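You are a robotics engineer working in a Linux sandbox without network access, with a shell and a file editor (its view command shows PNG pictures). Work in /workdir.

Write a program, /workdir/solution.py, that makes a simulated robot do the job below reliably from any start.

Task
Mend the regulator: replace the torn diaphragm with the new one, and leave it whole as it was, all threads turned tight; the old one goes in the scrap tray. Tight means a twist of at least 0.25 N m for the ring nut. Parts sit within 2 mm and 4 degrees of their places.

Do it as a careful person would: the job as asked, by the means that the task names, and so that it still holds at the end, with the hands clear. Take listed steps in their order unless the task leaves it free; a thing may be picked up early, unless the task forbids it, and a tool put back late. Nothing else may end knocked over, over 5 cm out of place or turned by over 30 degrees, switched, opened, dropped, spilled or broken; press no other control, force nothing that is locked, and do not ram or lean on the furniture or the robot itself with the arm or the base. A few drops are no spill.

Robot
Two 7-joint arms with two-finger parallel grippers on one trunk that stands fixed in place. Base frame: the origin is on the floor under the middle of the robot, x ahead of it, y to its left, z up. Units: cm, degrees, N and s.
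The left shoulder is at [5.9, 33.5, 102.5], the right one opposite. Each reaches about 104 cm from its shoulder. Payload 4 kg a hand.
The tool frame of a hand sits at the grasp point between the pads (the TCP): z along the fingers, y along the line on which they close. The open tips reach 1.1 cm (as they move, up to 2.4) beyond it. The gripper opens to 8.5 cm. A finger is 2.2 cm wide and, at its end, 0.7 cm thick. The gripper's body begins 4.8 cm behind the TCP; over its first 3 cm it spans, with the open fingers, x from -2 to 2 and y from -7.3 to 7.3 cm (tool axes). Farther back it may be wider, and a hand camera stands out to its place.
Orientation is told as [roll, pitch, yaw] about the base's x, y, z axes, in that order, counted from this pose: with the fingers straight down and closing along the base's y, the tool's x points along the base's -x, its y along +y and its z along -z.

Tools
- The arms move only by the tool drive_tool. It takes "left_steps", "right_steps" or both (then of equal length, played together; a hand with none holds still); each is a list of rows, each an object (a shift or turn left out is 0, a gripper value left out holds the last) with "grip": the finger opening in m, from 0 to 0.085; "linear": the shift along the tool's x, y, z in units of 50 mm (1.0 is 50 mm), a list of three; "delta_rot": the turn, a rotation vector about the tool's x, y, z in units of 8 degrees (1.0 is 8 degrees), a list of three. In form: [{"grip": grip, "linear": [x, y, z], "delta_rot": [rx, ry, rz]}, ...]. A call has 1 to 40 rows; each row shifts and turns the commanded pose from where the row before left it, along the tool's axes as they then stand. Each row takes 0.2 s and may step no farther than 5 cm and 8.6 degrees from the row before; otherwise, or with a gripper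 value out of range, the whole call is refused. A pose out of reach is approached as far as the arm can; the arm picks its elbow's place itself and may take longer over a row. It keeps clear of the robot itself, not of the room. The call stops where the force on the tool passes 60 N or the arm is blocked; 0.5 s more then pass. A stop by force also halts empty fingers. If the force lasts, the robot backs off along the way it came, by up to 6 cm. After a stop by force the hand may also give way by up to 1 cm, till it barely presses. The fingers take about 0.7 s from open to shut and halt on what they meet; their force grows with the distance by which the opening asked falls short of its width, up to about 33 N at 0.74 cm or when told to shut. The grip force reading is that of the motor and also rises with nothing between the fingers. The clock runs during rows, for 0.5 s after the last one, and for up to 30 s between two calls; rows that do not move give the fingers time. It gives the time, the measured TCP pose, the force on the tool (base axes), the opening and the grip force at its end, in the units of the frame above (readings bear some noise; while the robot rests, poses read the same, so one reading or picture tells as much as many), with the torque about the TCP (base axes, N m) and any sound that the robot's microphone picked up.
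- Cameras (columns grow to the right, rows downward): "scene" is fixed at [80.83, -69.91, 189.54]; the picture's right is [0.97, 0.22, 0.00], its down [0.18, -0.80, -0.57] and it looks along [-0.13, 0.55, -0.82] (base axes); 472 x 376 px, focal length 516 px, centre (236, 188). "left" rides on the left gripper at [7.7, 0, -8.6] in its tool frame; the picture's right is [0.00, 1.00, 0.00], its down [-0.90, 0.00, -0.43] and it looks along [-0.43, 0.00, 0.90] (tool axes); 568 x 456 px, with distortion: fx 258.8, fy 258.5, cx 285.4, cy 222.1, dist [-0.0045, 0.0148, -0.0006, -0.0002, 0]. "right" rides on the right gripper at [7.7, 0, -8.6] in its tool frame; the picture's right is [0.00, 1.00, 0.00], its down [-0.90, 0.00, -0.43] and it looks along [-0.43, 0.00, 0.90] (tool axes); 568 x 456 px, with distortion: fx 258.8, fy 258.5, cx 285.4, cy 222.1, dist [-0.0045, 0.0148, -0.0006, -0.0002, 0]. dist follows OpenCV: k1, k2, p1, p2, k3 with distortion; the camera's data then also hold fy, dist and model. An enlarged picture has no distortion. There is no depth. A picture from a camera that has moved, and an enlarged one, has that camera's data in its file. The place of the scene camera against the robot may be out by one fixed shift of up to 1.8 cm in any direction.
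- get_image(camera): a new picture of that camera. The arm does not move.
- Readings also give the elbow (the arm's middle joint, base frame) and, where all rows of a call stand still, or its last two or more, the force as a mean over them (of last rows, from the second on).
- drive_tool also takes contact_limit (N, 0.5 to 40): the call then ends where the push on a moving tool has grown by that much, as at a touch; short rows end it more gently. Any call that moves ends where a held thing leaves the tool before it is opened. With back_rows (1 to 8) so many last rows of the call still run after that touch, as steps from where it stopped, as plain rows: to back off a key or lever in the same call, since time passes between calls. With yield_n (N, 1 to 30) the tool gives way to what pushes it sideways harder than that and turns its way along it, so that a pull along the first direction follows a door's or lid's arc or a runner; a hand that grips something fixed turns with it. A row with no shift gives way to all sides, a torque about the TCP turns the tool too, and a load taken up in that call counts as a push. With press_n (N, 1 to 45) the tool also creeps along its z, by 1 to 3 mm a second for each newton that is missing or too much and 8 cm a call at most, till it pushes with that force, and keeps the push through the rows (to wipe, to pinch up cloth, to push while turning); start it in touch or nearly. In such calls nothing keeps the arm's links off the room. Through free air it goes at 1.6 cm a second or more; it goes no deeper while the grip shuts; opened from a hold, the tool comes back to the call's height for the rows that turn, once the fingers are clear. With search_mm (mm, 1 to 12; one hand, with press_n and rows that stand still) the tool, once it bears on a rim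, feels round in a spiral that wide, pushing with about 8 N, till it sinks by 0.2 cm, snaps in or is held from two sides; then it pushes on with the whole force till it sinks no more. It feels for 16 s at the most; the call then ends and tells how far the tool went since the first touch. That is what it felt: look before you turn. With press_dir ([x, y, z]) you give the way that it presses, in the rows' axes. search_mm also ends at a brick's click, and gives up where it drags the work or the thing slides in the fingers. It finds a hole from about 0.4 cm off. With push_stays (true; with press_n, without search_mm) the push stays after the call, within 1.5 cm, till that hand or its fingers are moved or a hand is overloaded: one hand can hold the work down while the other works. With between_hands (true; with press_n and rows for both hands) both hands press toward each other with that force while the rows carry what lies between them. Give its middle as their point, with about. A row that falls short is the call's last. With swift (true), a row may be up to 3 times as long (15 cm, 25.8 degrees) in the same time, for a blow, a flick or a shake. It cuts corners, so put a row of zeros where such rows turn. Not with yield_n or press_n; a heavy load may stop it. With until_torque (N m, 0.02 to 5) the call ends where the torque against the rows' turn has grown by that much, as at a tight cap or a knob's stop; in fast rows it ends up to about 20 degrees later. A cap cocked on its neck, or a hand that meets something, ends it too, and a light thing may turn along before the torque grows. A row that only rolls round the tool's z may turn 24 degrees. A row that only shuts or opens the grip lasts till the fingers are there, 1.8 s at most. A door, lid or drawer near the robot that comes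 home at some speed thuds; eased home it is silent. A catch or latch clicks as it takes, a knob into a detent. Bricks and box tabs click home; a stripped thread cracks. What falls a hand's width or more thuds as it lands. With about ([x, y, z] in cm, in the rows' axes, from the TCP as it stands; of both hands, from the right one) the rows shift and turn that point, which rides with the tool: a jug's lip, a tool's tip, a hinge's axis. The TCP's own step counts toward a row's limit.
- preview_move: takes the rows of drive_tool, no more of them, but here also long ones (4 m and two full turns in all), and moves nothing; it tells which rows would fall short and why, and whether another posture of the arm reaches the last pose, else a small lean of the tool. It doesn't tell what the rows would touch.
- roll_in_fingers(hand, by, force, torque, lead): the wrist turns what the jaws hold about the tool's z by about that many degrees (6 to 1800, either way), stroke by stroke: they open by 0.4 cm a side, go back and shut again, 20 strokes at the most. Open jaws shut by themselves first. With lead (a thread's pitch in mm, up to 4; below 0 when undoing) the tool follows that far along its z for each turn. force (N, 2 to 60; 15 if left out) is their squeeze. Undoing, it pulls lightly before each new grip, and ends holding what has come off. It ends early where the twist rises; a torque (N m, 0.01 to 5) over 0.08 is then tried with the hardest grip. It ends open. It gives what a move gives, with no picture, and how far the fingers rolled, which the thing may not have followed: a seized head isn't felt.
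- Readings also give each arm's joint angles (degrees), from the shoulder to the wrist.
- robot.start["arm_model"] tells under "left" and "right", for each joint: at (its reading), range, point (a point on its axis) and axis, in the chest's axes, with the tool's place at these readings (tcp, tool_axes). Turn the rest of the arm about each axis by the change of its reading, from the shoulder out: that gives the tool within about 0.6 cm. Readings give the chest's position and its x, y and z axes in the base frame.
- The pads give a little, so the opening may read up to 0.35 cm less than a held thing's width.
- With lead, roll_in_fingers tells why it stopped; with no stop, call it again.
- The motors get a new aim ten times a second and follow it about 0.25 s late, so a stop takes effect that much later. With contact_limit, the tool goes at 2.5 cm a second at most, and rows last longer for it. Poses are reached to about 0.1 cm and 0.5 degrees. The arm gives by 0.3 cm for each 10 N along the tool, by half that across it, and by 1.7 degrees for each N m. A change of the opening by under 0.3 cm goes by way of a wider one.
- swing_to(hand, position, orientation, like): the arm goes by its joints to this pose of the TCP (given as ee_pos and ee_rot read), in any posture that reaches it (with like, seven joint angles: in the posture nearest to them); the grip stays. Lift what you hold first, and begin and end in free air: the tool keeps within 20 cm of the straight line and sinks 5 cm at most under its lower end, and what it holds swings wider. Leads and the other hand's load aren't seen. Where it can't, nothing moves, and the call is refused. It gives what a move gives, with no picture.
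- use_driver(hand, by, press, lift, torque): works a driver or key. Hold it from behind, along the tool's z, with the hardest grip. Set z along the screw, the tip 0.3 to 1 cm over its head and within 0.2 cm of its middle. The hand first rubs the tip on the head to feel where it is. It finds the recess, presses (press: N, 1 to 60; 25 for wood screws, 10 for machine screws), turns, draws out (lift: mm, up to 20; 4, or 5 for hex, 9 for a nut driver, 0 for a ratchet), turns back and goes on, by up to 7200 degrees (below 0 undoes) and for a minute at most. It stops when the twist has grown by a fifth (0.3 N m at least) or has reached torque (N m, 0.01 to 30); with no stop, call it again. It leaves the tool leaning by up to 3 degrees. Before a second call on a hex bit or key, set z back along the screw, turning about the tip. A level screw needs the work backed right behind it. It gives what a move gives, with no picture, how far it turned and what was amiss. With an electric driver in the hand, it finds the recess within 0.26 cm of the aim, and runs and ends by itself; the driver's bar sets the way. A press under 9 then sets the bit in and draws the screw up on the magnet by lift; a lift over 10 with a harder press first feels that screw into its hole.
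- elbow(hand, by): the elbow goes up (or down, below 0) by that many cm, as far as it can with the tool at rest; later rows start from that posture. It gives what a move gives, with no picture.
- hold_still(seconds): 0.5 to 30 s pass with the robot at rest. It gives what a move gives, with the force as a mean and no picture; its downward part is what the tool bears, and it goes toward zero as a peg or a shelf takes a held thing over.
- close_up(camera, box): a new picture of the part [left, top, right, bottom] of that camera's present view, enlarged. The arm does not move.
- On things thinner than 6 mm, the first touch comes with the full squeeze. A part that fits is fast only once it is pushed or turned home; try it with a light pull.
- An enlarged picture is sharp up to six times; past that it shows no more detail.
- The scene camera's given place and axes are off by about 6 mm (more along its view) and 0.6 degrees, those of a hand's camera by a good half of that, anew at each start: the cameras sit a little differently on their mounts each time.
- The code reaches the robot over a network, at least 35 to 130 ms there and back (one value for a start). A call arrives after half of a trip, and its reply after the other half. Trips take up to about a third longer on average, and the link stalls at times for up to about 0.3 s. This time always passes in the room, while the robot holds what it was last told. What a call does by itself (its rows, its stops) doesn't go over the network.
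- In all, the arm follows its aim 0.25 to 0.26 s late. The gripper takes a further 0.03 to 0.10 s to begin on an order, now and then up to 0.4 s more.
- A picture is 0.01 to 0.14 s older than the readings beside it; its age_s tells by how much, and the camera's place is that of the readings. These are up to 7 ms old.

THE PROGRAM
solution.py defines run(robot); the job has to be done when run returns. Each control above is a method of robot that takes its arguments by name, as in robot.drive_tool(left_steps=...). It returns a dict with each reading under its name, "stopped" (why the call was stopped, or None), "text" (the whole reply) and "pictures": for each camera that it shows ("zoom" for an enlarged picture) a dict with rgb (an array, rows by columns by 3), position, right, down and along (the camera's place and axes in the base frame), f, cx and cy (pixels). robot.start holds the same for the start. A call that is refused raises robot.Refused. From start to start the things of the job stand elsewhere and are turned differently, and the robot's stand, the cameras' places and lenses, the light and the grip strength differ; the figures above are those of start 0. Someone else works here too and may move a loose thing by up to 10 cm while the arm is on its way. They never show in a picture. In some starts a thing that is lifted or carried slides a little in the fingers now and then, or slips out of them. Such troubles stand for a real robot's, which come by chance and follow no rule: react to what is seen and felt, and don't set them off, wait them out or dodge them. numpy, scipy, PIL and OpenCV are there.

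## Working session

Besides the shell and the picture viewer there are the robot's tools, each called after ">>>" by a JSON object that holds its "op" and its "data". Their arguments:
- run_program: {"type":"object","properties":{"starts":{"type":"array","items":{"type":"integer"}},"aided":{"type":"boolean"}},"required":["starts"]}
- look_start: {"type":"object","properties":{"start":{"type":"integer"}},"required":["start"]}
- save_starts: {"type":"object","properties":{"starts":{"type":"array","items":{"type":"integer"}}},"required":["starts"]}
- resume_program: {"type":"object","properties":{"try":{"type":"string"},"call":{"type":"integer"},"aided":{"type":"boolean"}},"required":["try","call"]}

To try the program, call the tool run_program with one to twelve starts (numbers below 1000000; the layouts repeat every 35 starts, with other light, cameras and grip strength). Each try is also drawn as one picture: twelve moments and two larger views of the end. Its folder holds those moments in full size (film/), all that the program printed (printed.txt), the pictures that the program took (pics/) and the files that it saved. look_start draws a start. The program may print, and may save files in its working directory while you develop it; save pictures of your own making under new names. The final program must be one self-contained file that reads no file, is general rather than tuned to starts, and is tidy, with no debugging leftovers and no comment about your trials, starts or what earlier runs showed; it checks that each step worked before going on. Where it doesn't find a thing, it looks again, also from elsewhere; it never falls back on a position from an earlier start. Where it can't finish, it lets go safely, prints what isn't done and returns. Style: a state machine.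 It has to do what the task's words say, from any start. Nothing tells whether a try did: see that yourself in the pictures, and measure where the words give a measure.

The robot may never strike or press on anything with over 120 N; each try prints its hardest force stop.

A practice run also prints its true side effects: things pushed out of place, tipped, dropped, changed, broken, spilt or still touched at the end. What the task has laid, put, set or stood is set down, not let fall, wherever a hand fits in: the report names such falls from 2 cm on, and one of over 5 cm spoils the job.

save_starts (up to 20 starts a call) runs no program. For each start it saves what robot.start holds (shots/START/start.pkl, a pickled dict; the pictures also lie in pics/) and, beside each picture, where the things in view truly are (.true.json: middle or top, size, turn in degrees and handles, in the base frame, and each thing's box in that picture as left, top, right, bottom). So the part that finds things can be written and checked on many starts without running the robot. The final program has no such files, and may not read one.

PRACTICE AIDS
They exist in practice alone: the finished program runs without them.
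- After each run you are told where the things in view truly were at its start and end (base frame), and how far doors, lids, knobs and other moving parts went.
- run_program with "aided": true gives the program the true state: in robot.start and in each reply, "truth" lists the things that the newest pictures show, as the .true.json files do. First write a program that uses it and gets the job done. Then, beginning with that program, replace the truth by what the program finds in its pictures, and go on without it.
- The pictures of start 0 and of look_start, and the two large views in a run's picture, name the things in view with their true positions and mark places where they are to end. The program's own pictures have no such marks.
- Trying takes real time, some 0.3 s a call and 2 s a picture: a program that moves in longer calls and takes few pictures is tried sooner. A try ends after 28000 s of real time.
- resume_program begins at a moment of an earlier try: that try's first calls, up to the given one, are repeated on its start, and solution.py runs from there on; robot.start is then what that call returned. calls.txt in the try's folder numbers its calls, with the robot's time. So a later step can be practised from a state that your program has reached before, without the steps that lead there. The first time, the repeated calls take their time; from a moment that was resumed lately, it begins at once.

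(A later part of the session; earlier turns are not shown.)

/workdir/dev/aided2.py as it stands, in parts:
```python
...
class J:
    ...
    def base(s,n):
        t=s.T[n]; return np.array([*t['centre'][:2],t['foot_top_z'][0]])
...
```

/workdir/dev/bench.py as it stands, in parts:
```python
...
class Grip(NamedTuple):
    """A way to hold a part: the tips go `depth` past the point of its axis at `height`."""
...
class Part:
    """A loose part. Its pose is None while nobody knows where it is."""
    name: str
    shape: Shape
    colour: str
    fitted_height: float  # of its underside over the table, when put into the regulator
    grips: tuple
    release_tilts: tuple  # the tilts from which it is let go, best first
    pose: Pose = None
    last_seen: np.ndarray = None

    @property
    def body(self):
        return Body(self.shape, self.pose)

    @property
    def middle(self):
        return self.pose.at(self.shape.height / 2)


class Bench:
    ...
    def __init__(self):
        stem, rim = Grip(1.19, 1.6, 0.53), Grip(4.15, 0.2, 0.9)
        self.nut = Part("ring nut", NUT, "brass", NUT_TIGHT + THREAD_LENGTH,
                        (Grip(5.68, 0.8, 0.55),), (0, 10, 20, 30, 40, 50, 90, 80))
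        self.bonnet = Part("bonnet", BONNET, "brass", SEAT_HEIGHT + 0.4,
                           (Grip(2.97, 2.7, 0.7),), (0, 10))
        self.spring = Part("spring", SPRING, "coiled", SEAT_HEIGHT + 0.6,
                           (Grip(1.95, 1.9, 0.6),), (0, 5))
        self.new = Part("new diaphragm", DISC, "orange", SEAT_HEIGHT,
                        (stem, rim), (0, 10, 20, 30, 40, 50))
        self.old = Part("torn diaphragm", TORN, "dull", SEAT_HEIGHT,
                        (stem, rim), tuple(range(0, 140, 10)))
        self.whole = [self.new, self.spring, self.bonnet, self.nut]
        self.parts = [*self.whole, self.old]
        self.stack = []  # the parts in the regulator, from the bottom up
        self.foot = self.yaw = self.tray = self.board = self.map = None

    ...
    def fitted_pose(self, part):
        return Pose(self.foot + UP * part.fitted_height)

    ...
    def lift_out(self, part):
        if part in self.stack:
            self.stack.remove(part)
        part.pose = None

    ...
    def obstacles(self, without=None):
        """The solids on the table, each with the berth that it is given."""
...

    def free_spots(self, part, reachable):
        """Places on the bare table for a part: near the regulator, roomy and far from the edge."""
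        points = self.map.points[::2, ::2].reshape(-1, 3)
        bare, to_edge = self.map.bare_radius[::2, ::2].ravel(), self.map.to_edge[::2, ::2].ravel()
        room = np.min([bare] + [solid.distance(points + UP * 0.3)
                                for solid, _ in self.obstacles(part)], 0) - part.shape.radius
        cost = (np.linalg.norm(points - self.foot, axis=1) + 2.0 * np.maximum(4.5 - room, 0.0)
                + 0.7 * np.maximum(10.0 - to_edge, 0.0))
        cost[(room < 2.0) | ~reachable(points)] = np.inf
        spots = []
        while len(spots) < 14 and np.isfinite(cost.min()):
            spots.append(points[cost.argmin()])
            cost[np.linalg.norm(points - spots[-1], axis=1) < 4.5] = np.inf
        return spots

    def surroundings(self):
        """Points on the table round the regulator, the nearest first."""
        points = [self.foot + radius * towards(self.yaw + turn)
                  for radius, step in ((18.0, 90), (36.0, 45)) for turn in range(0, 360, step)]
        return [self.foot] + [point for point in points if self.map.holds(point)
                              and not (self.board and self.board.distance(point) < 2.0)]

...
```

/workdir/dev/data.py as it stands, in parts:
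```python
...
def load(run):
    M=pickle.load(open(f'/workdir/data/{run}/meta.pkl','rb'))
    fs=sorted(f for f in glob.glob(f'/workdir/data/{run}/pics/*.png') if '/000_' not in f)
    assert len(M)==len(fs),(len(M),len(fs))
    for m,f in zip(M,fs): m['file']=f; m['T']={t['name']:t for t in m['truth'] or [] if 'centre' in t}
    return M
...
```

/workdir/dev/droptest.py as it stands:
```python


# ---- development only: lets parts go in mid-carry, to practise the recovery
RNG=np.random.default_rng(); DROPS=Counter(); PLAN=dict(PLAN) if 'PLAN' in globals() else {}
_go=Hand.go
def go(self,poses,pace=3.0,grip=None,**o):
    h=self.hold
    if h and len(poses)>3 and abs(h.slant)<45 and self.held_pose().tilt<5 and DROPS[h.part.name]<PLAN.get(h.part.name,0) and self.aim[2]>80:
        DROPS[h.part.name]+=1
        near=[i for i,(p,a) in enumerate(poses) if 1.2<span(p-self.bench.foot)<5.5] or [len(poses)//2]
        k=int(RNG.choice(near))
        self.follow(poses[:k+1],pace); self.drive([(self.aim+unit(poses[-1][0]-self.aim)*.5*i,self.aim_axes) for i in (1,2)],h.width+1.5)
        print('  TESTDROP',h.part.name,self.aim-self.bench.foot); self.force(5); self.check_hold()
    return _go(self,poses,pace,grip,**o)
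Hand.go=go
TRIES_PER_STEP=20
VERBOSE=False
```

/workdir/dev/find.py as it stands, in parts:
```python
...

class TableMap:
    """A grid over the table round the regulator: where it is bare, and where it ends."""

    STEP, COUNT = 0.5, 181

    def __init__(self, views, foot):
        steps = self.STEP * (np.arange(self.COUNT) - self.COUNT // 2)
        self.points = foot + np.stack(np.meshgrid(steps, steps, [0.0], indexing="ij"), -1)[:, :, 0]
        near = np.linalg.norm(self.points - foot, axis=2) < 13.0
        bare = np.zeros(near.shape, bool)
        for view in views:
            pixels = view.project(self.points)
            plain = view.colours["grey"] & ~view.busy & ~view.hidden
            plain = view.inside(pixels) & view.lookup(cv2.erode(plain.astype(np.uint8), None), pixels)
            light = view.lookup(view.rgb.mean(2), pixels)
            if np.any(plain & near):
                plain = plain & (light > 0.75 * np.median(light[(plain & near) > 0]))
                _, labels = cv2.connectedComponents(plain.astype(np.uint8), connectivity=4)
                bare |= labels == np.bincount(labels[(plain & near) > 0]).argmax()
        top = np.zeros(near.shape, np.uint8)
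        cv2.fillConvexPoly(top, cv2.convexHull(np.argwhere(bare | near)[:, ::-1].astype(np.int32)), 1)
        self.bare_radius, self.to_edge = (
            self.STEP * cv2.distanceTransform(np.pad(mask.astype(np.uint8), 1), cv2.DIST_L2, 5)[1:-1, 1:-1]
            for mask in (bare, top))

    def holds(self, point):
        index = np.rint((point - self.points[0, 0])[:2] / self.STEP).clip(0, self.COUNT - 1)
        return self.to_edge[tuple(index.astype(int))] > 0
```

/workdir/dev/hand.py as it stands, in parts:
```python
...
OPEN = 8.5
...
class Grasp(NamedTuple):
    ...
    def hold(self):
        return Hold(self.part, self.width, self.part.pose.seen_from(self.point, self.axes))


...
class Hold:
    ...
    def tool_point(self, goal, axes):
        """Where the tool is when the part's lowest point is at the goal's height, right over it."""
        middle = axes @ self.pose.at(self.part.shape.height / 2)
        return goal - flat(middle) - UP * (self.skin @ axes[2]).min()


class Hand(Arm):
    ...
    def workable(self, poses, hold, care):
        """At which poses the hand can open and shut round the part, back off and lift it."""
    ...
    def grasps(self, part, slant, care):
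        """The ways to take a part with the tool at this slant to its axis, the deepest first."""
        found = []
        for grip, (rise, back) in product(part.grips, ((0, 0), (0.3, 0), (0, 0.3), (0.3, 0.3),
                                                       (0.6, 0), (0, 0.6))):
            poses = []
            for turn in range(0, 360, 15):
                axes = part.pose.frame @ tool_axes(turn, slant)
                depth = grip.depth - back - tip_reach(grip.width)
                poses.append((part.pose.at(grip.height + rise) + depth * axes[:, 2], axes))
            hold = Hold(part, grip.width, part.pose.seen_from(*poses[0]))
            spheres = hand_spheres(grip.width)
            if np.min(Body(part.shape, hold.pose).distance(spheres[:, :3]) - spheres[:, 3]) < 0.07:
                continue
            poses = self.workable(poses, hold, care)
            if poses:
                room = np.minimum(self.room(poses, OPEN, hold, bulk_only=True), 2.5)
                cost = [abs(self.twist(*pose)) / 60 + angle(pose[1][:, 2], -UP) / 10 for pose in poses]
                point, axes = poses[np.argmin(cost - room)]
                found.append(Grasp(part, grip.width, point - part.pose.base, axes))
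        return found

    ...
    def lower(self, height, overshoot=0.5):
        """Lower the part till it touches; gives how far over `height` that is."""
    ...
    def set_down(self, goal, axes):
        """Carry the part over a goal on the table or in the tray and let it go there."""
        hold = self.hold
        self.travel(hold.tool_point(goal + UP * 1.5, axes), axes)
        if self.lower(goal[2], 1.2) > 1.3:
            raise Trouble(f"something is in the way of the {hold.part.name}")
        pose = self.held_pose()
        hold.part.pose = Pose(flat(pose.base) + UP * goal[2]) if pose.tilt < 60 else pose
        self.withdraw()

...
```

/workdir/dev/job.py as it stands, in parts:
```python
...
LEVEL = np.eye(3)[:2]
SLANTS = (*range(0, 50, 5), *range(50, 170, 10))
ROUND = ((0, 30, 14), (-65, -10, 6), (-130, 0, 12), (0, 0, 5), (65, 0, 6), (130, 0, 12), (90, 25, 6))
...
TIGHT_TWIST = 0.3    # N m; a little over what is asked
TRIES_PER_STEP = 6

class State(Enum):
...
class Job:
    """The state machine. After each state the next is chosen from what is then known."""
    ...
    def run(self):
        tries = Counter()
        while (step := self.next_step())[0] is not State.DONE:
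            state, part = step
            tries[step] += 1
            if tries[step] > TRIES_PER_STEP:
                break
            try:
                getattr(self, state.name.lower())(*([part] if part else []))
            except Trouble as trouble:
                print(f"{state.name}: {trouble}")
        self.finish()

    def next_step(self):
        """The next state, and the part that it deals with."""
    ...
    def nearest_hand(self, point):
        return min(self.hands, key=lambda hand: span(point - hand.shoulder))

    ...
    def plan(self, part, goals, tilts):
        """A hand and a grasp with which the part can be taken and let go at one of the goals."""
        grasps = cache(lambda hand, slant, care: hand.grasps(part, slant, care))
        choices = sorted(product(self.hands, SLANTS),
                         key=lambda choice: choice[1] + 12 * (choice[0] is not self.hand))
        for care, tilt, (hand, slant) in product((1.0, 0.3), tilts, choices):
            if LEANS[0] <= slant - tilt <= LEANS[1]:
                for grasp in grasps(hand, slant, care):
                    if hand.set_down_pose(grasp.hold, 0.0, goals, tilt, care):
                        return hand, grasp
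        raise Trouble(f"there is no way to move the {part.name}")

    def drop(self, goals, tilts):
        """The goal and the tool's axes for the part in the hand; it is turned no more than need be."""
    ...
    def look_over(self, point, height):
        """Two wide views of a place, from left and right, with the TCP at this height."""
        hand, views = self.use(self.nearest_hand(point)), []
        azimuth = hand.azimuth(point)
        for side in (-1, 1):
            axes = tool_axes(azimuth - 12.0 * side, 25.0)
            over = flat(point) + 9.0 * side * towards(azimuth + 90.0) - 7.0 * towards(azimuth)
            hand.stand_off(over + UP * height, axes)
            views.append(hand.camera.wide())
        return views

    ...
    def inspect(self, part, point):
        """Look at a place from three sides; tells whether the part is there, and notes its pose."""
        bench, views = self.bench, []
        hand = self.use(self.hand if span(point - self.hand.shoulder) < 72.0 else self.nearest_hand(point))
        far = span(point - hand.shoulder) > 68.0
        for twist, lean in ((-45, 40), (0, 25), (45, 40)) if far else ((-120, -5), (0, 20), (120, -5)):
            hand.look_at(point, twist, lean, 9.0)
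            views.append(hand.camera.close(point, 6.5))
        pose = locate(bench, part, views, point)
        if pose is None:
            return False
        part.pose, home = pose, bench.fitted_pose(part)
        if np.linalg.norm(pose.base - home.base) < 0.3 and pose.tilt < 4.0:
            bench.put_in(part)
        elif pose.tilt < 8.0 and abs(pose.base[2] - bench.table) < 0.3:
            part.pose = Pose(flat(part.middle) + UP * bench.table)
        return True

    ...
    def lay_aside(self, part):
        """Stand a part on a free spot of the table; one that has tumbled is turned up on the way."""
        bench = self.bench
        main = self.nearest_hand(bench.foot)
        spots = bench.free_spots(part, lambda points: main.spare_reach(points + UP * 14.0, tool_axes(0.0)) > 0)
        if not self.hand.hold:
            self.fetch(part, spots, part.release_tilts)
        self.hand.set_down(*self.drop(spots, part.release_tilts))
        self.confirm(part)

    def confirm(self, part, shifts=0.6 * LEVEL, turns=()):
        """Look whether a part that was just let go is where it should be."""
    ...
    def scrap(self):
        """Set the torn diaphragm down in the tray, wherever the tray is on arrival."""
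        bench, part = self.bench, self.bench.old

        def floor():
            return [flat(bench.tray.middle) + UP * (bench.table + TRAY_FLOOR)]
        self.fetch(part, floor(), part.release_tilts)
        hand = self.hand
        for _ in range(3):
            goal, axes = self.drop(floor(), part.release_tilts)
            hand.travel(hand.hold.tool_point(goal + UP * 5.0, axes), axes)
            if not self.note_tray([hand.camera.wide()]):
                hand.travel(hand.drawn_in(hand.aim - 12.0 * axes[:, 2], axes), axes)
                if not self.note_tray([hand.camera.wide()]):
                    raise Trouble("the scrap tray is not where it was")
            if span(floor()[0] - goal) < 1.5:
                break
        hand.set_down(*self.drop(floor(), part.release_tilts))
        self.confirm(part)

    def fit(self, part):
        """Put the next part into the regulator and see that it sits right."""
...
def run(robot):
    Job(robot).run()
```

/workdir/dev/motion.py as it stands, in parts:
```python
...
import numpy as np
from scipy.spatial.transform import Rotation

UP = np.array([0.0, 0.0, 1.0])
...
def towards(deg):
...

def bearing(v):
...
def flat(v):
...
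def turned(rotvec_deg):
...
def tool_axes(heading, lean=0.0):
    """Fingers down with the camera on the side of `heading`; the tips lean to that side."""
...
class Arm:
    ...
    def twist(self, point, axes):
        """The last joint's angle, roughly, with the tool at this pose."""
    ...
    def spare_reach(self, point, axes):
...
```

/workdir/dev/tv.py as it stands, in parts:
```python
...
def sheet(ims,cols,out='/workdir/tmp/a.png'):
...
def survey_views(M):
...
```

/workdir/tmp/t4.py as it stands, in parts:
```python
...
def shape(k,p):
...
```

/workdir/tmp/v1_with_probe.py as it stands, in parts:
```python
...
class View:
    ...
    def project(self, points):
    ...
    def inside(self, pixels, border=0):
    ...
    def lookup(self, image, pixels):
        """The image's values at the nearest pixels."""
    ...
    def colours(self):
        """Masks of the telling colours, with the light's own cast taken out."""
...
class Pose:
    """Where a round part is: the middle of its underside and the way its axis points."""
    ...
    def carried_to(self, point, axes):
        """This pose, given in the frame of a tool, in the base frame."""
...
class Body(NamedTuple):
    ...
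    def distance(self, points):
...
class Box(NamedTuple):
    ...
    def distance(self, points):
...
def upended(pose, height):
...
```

View /workdir/tmp/a.png

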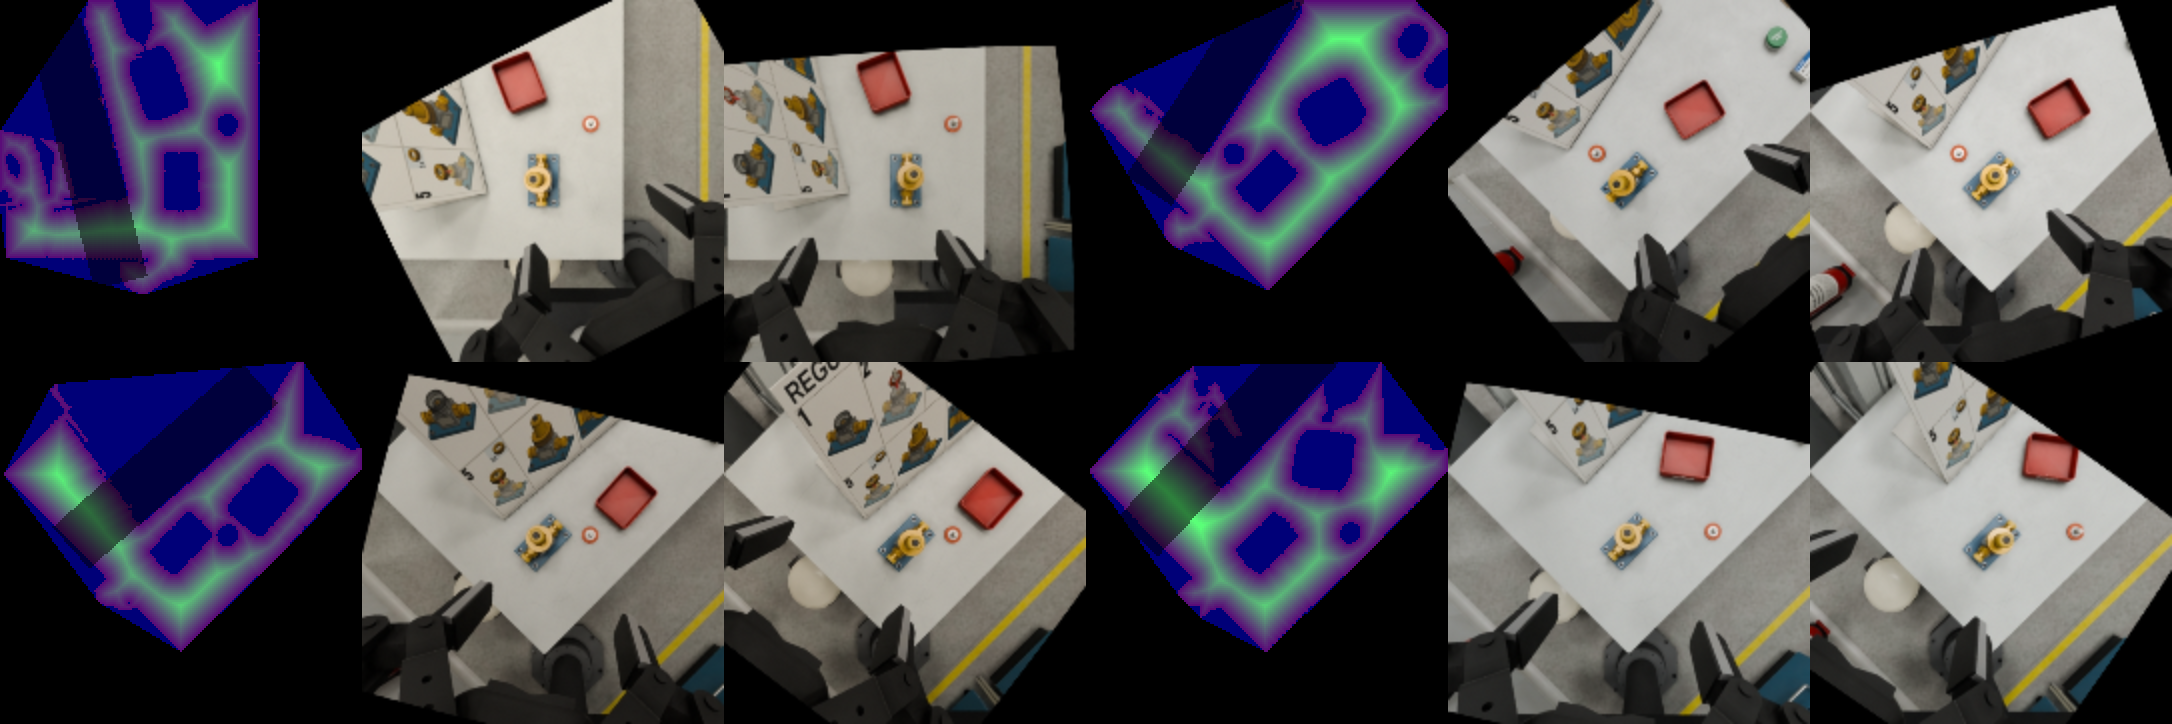

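```bash
cd /workdir && python3 - <<'E'
p='/workdir/dev/find.py'; s=open(p).read()
i=s.index('class TableMap')
s=s[:i]+'''class TableMap:
    """A grid over the table round the regulator: where it is bare, and where it ends."""

    STEP, COUNT = 0.5, 181

    def __init__(self, views, foot):
        steps = self.STEP * (np.arange(self.COUNT) - self.COUNT // 2)
        self.points = foot + np.stack(np.meshgrid(steps, steps, [0.0], indexing="ij"), -1)[:, :, 0]
        near = np.linalg.norm(self.points - foot, axis=2) < 13.0
        seen, bare = np.zeros(near.shape), np.zeros(near.shape)
        for view in views:
            pixels = view.project(self.points)
            shown = view.inside(pixels) & ~view.lookup(view.hidden, pixels)
            smooth = cv2.erode((view.colours["grey"] & ~view.busy).astype(np.uint8), None)
            plain, light = shown & (view.lookup(smooth, pixels) > 0), view.lookup(view.rgb, pixels).mean(2)
            if np.any(plain & near):
                plain &= light > 0.75 * np.median(light[plain & near])
                labels = cv2.connectedComponents(plain.astype(np.uint8), connectivity=4)[1]
                bare += labels == np.bincount(labels[plain & near]).argmax()
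                seen += shown
        sure = np.argwhere((bare > 0.75 * seen) | near)[:, ::-1].astype(np.int32)
        top = cv2.fillConvexPoly(np.zeros(near.shape, np.uint8), cv2.convexHull(sure), 1)
        self.bare_radius, self.to_edge = (
            self.STEP * cv2.distanceTransform(np.pad(mask, 1), cv2.DIST_L2, 5)[1:-1, 1:-1]
            for mask in (top * (bare > 0), top))

    def at(self, grid, points):
        """The values of a grid at these points; nought outside it."""
        index = np.rint((points - self.points[0, 0])[..., :2] / self.STEP) + 1
        return np.pad(grid, 1)[tuple(np.moveaxis(index.clip(0, self.COUNT + 1).astype(int), -1, 0))]

    def holds(self, points):
        return self.at(self.to_edge, points) > 0
'''
open(p,'w').write(s)

p='/workdir/dev/bench.py'; s=open(p).read()
i=s.index('    def free_spots'); j=s.index('    def surroundings')
s=s[:i]+'''    def exposure(self):
        """For each degree round the regulator: how readily a part would roll off the table there."""
        reach = np.arange(8.0, 46.0)
        rays = self.foot + reach[:, None] * np.array([towards(turn) for turn in range(360)])[:, None]
        walled = np.zeros(rays.shape[:2], bool)
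        for wall in filter(None, (self.board, self.tray)):
            walled |= (wall.distance(rays + UP) < 1.5) & (self.map.at(self.map.bare_radius, rays) == 0)
        off = ~self.map.holds(rays) & ~np.logical_or.accumulate(walled, 1)
        return gaussian_filter1d(0.3 * ~walled.any(1) + off.mean(1), 25.0, mode="wrap")

    def free_spots(self, part, reachable):
        """Roomy places on the bare table near the regulator, on its sheltered side if may be."""
        points = self.map.points[::2, ::2].reshape(-1, 3)
        room = np.min([self.map.at(self.map.bare_radius, points)]
                      + [solid.distance(points + UP * 0.3) for solid, _ in self.obstacles(part)], 0)
        room -= part.shape.radius
        way = points - self.foot
        turn = np.degrees(np.arctan2(way[:, 1], way[:, 0])).astype(int)
        cost = (np.linalg.norm(way, axis=1) + 2.0 * np.maximum(4.0 - room, 0.0)
                + np.maximum(10.0 - self.map.at(self.map.to_edge, points), 0.0)
                + 30.0 * self.exposure()[turn])
        cost[(room < 1.8) | ~reachable(points)] = np.inf
        spots = []
        while len(spots) < 20 and np.isfinite(cost.min()):
            spots.append(points[cost.argmin()])
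            cost[np.linalg.norm(points - spots[-1], axis=1) < 2.0 + 0.3 * len(spots)] = np.inf
        return spots

'''+s[j:]
s=s.replace('''    release_tilts: tuple  # the tilts from which it is let go, best first
''','''    topples: float        # let go with up to this tilt, it falls on its feet
    lying_tilt: float
''')
s=s.replace('(0, 10, 20, 30, 40, 50, 90, 80))','50.0, 85.0)').replace('(Grip(2.97, 2.7, 0.7),), (0, 10))','(Grip(2.97, 2.7, 0.7),), 15.0, 100.0)').replace('(0, 5))','5.0, 90.0)').replace('(0, 10, 20, 30, 40, 50))','50.0, 130.0)').replace('tuple(range(0, 140, 10)))','140.0, 130.0)')
s=s.replace('''    @property
    def body(self):''','''    @property
    def release_tilts(self):
        """The tilts with which it may be let go, best first; laid down, it takes a second round."""
        return [*np.linspace(0.0, self.topples, 2 + int(self.topples // 12)),
                self.lying_tilt, -self.lying_tilt]

    @property
    def body(self):''')
open(p,'w').write(s)

p='/workdir/dev/motion.py'; s=open(p).read()
s=s.replace('from scipy.spatial','from scipy.ndimage import gaussian_filter1d\nfrom scipy.spatial')
open(p,'w').write(s)

p='/workdir/dev/hand.py'; s=open(p).read()
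s=s.replace('''            poses = self.workable(poses, hold, care)
            if poses:
                return goal, poses[0][1]
        return None
''','''            for _, axes in self.workable(poses, hold, care):
                if abs(tilt) <= hold.part.topples or self.can_raise(goal, axes @ hold.pose.axis, hold):
                    return goal, axes
        return None

    def can_raise(self, goal, axis, hold):
        """Whether a part that lies there with this axis leaves room to be taken and stood up."""
        pose = goal + UP * 3.0, tool_axes(bearing(axis), -25.0)
        return (abs(self.twist(*pose)) < 120 and self.spare_reach(pose[0] + UP * 7.0, pose[1]) > 2.0
                and self.room([pose], OPEN, hold, bulk_only=True)[0] > 1.0)
''')
open(p,'w').write(s)

p='/workdir/dev/job.py'; s=open(p).read()
s=s.replace('SLANTS = (*range(0, 50, 5), *range(50, 170, 10))','SLANTS = (*range(0, 50, 5), *range(50, 170, 10), *range(-70, -140, -10))')
s=s.replace('choice[1] + 12','abs(choice[1]) + 12')
s=s.replace('''        tries = Counter()
        while (step := self.next_step())[0] is not State.DONE:
            state, part = step
            tries[step] += 1
            if tries[step] > TRIES_PER_STEP:
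                break
            try:
                getattr(self, state.name.lower())(*([part] if part else []))
            except Trouble as trouble:
                print(f"{state.name}: {trouble}")
''','''        visits, failed = Counter(), []
        while (step := self.next_step())[0] is not State.DONE:
            state, part = step
            visits[step] += 1
            if visits[step] > MOST_VISITS or failed[-2:] == [step, step]:
                break
            try:
                getattr(self, state.name.lower())(*([part] if part else []))
                failed.clear()
            except Trouble as trouble:
                print(f"{state.name}: {trouble}")
                failed.append(step)
''').replace('TRIES_PER_STEP = 6','MOST_VISITS = 10')
s=s.replace('''tool_axes(azimuth - 12.0 * side, 25.0)''','''tool_axes(azimuth - 12.0 * side, 32.0)''')
s=s.replace('''        self.hand.set_down(*self.drop(spots, part.release_tilts))
        self.confirm(part)
''','''        self.hand.set_down(*self.drop(spots, part.release_tilts))
        if part.pose:
            self.confirm(part)
''')
s=s.replace('''        hand.set_down(*self.drop(floor(), part.release_tilts))
        self.confirm(part)
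''','''        hand.set_down(*self.drop(floor(), part.release_tilts))
        if part.pose:
            self.confirm(part)
''')
s=s.replace('''        part.pose, home = pose, bench.fitted_pose(part)
''','''        if part is bench.spring and pose.at(1.0)[2] - pose.base[2] < 0.3 and pose.axis @ flat(pose.base - hand.shoulder) < 0:
            pose = upended(pose, part.shape.height)
        part.pose, home = pose, bench.fitted_pose(part)
''')
open(p,'w').write(s)
p='/workdir/dev/hand.py'; s=open(p).read()
s=s.replace('''        hold.part.pose = Pose(flat(pose.base) + UP * goal[2]) if pose.tilt < 60 else pose
''','''        hold.part.last_seen = flat(pose.base) + UP * goal[2]
        if pose.tilt < 20.0:
            hold.part.pose = Pose(hold.part.last_seen)
''')
open(p,'w').write(s)
E
sed -i 's/TRIES_PER_STEP=20/MOST_VISITS=14/' dev/droptest.py
cat > dev/off.py <<'E'
# offline planner harness
MORE=['find','bench','stray','hand','job']; exec(open('/workdir/dev/tv.py').read())
import time
class Fake:
    Refused=RuntimeError
    def __init__(s,n): s.start=pickle.load(open(f'/workdir/shots/{n}/start.pkl','rb'))
def job_of(run):
    M=load(run); V,b=survey_views(M); b.map=TableMap(V,b.foot)
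    J=Job(Fake(int(run.split('start')[1]))); J.bench=b
    for h in J.hands: h.bench=b
    J.hand=J.nearest_hand(b.foot); return J
def spots_for(J,part):
    main=J.nearest_hand(J.bench.foot)
    return J.bench.free_spots(part, lambda points: main.spare_reach(points + UP * 14.0, tool_axes(0.0)) > 0)
def vjob(J,part):
    "plan + virtual execution"
    spots=spots_for(J,part); hand,g=J.plan(part,spots,part.release_tilts); hold=g.hold
    J.hand=hand; hand.hold=hold; hand.aim,hand.aim_axes=g.point,g.axes; J.bench.lift_out(part)
    goal,axes=J.drop(spots,part.release_tilts); hand.hold=None
    p=hold.pose.carried_to(hold.tool_point(goal,axes),axes)
    return hand,g,goal,axes,p
def plot(J,extra=()):
    b=J.bench; tm=b.map; im=np.dstack([(tm.to_edge>0)*120,np.clip(tm.bare_radius*15,0,140),(tm.bare_radius>0)*90]).astype(np.uint8)
    im[b.board.distance(tm.points)<0]//=2; im=cv2.resize(im[::-1,::-1],None,fx=3,fy=3,interpolation=0)
    px=lambda p:tuple(np.rint((271-(p-b.foot)[:2]*6)[::-1]).astype(int))
    for p,c in zip(b.parts,[(0,100,255),(255,255,255),(255,255,0),(0,255,255),(0,0,0)]):
        if p.pose: cv2.circle(im,px(p.pose.base),int(6*p.shape.radius),c,2)
    e=b.exposure()
    for t in range(0,360,5): cv2.circle(im,px(b.foot+towards(t)*40*e[t]),1,(0,0,255),-1)
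    return im
E
cat > tmp/t10.py <<'E'
exec(open('/workdir/dev/off.py').read()); ims=[]
for r in sys.argv[1:]:
    J=job_of(r); b=J.bench; t=time.time()
    for part in (b.nut,b.bonnet,b.spring):
        hand,g,goal,axes,p=vjob(J,part); part.pose=Pose(goal)
        print(r,part.name,hand.side,(goal-b.foot)@turned(UP*b.yaw),'twist %.0f %.0f'%(hand.twist(g.point if 0 else b.foot,g.axes),hand.twist(goal,axes)),'%.1fs'%(time.time()-t))
    ims.append(plot(J))
sheet(ims,4)
E
export OMP_NUM_THREADS=1; python3 tmp/t10.py 025_start1 026_start0 026_start4 026_start6
```

```text
025_start1 ring nut left [3. 9. 0.] twist -60 -69 0.1s
025_start1 bonnet left [10.  7.  0.] twist -0 -4 0.3s
025_start1 spring left [-4.  8.  0.] twist -0 -12 0.5sTraceback (most recent call last):
  File "/workdir/tmp/t10.py", line 3, in <module>
    J=job_of(r); b=J.bench; t=time.time()
  File "<string>", line 8, in job_of
  File "<string>", line 65, in survey_views
  File "<string>", line 11, in view
TypeError: 'Hand' object is not callable
```

View /workdir/tmp/a.png

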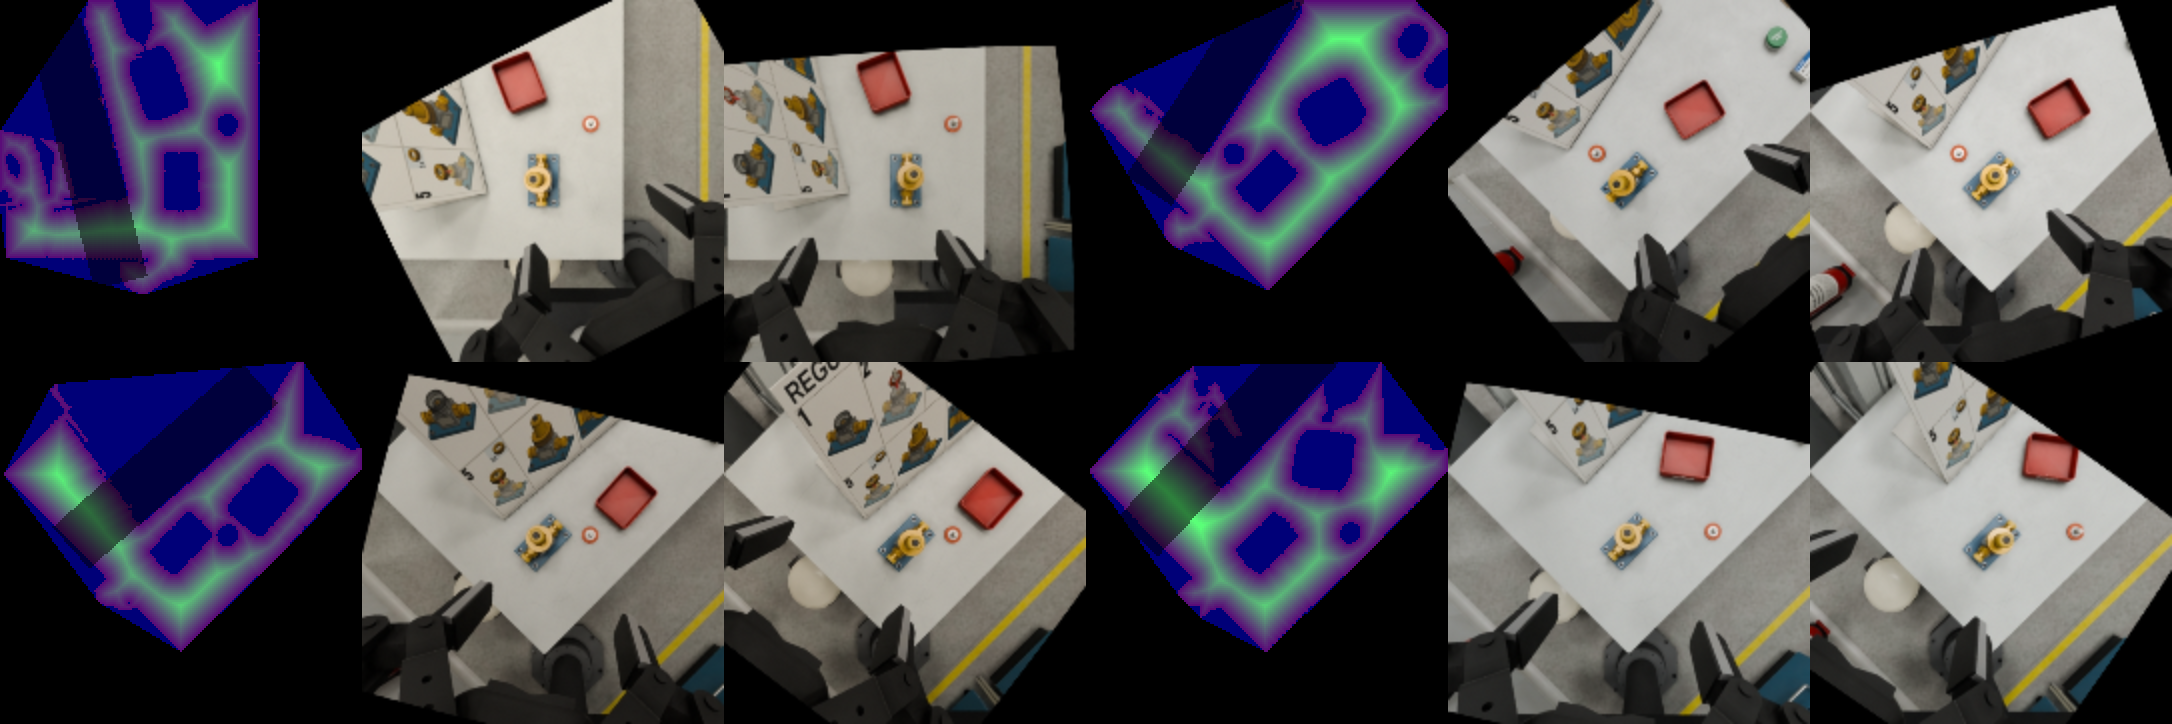

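```bash
cd /workdir && ls && cat build.sh && wc -l dev/*.py
```

```text
build.sh
data
dev
keep.sh
mont.py
pics
runs
shots
solution.py
start0
tmp
#!/bin/bash
# usage: build.sh [extra dev files...]
cd /workdir; cat dev/{motion,camera,edges,shapes,find,bench,stray,hand,job}.py "$@" > solution.py; python3 -m py_compile solution.py && wc -l solution.py; rm -rf __pycache__
   184 dev/aided1.py
   197 dev/aided2.py
   194 dev/bench.py
   147 dev/camera.py
     8 dev/data.py
    17 dev/droptest.py
    21 dev/e1.py
    38 dev/e2.py
   231 dev/edges.py
   220 dev/find.py
   302 dev/hand.py
   424 dev/job.py
    56 dev/lib0.py
   227 dev/motion.py
    30 dev/off.py
    62 dev/probe.py
    20 dev/shapes.py
   100 dev/stray.py
    65 dev/tv.py
  2543 total
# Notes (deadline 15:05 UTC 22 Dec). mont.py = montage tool
Geometry (table z=74): seat floor 79.5, neck rim top 80.4, nut tight 79.4-81.0 (dia 5.7), nut at thread start 80.0-81.6; pitch 2mm, 3 turns + ~13 deg
bonnet 79.9-84.6 (body dia 2.97, flange 4.2), black screw on top; spring dia 2.0 x 3.4 (80.1-83.5), diaphragm dia 4.2 x 2.3, stem dia 1.19
Order: body, diaphragm(stem up), spring, bonnet, nut. Bonnet lifts together with loose nut (nut hangs .5 lower). Spring stands on table fine.
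Tips beyond TCP: 2.4 shut, 1.1 open. Commanded pose persists between calls; aim noise sd .04cm/.15deg per move. 3N per mm along z
Nut comes free only when pulled lightly while turning; roll_in_fingers undo kept turning & jammed (0.84Nm) -> use own strokes.
j7 limit: camera pointing at own shoulder (yaw==azimuth) is forbidden. wrist 30.95 behind TCP, shoulder-wrist max 73.5
A row that falls short ends the call. Start 0 has a slip event (grip force drops to 0 for a moment) after lifting ~3cm.
Torque readings chatter +-0.4 when a tight nut is gripped. Layouts 20-34 kept unseen for final tests.
```

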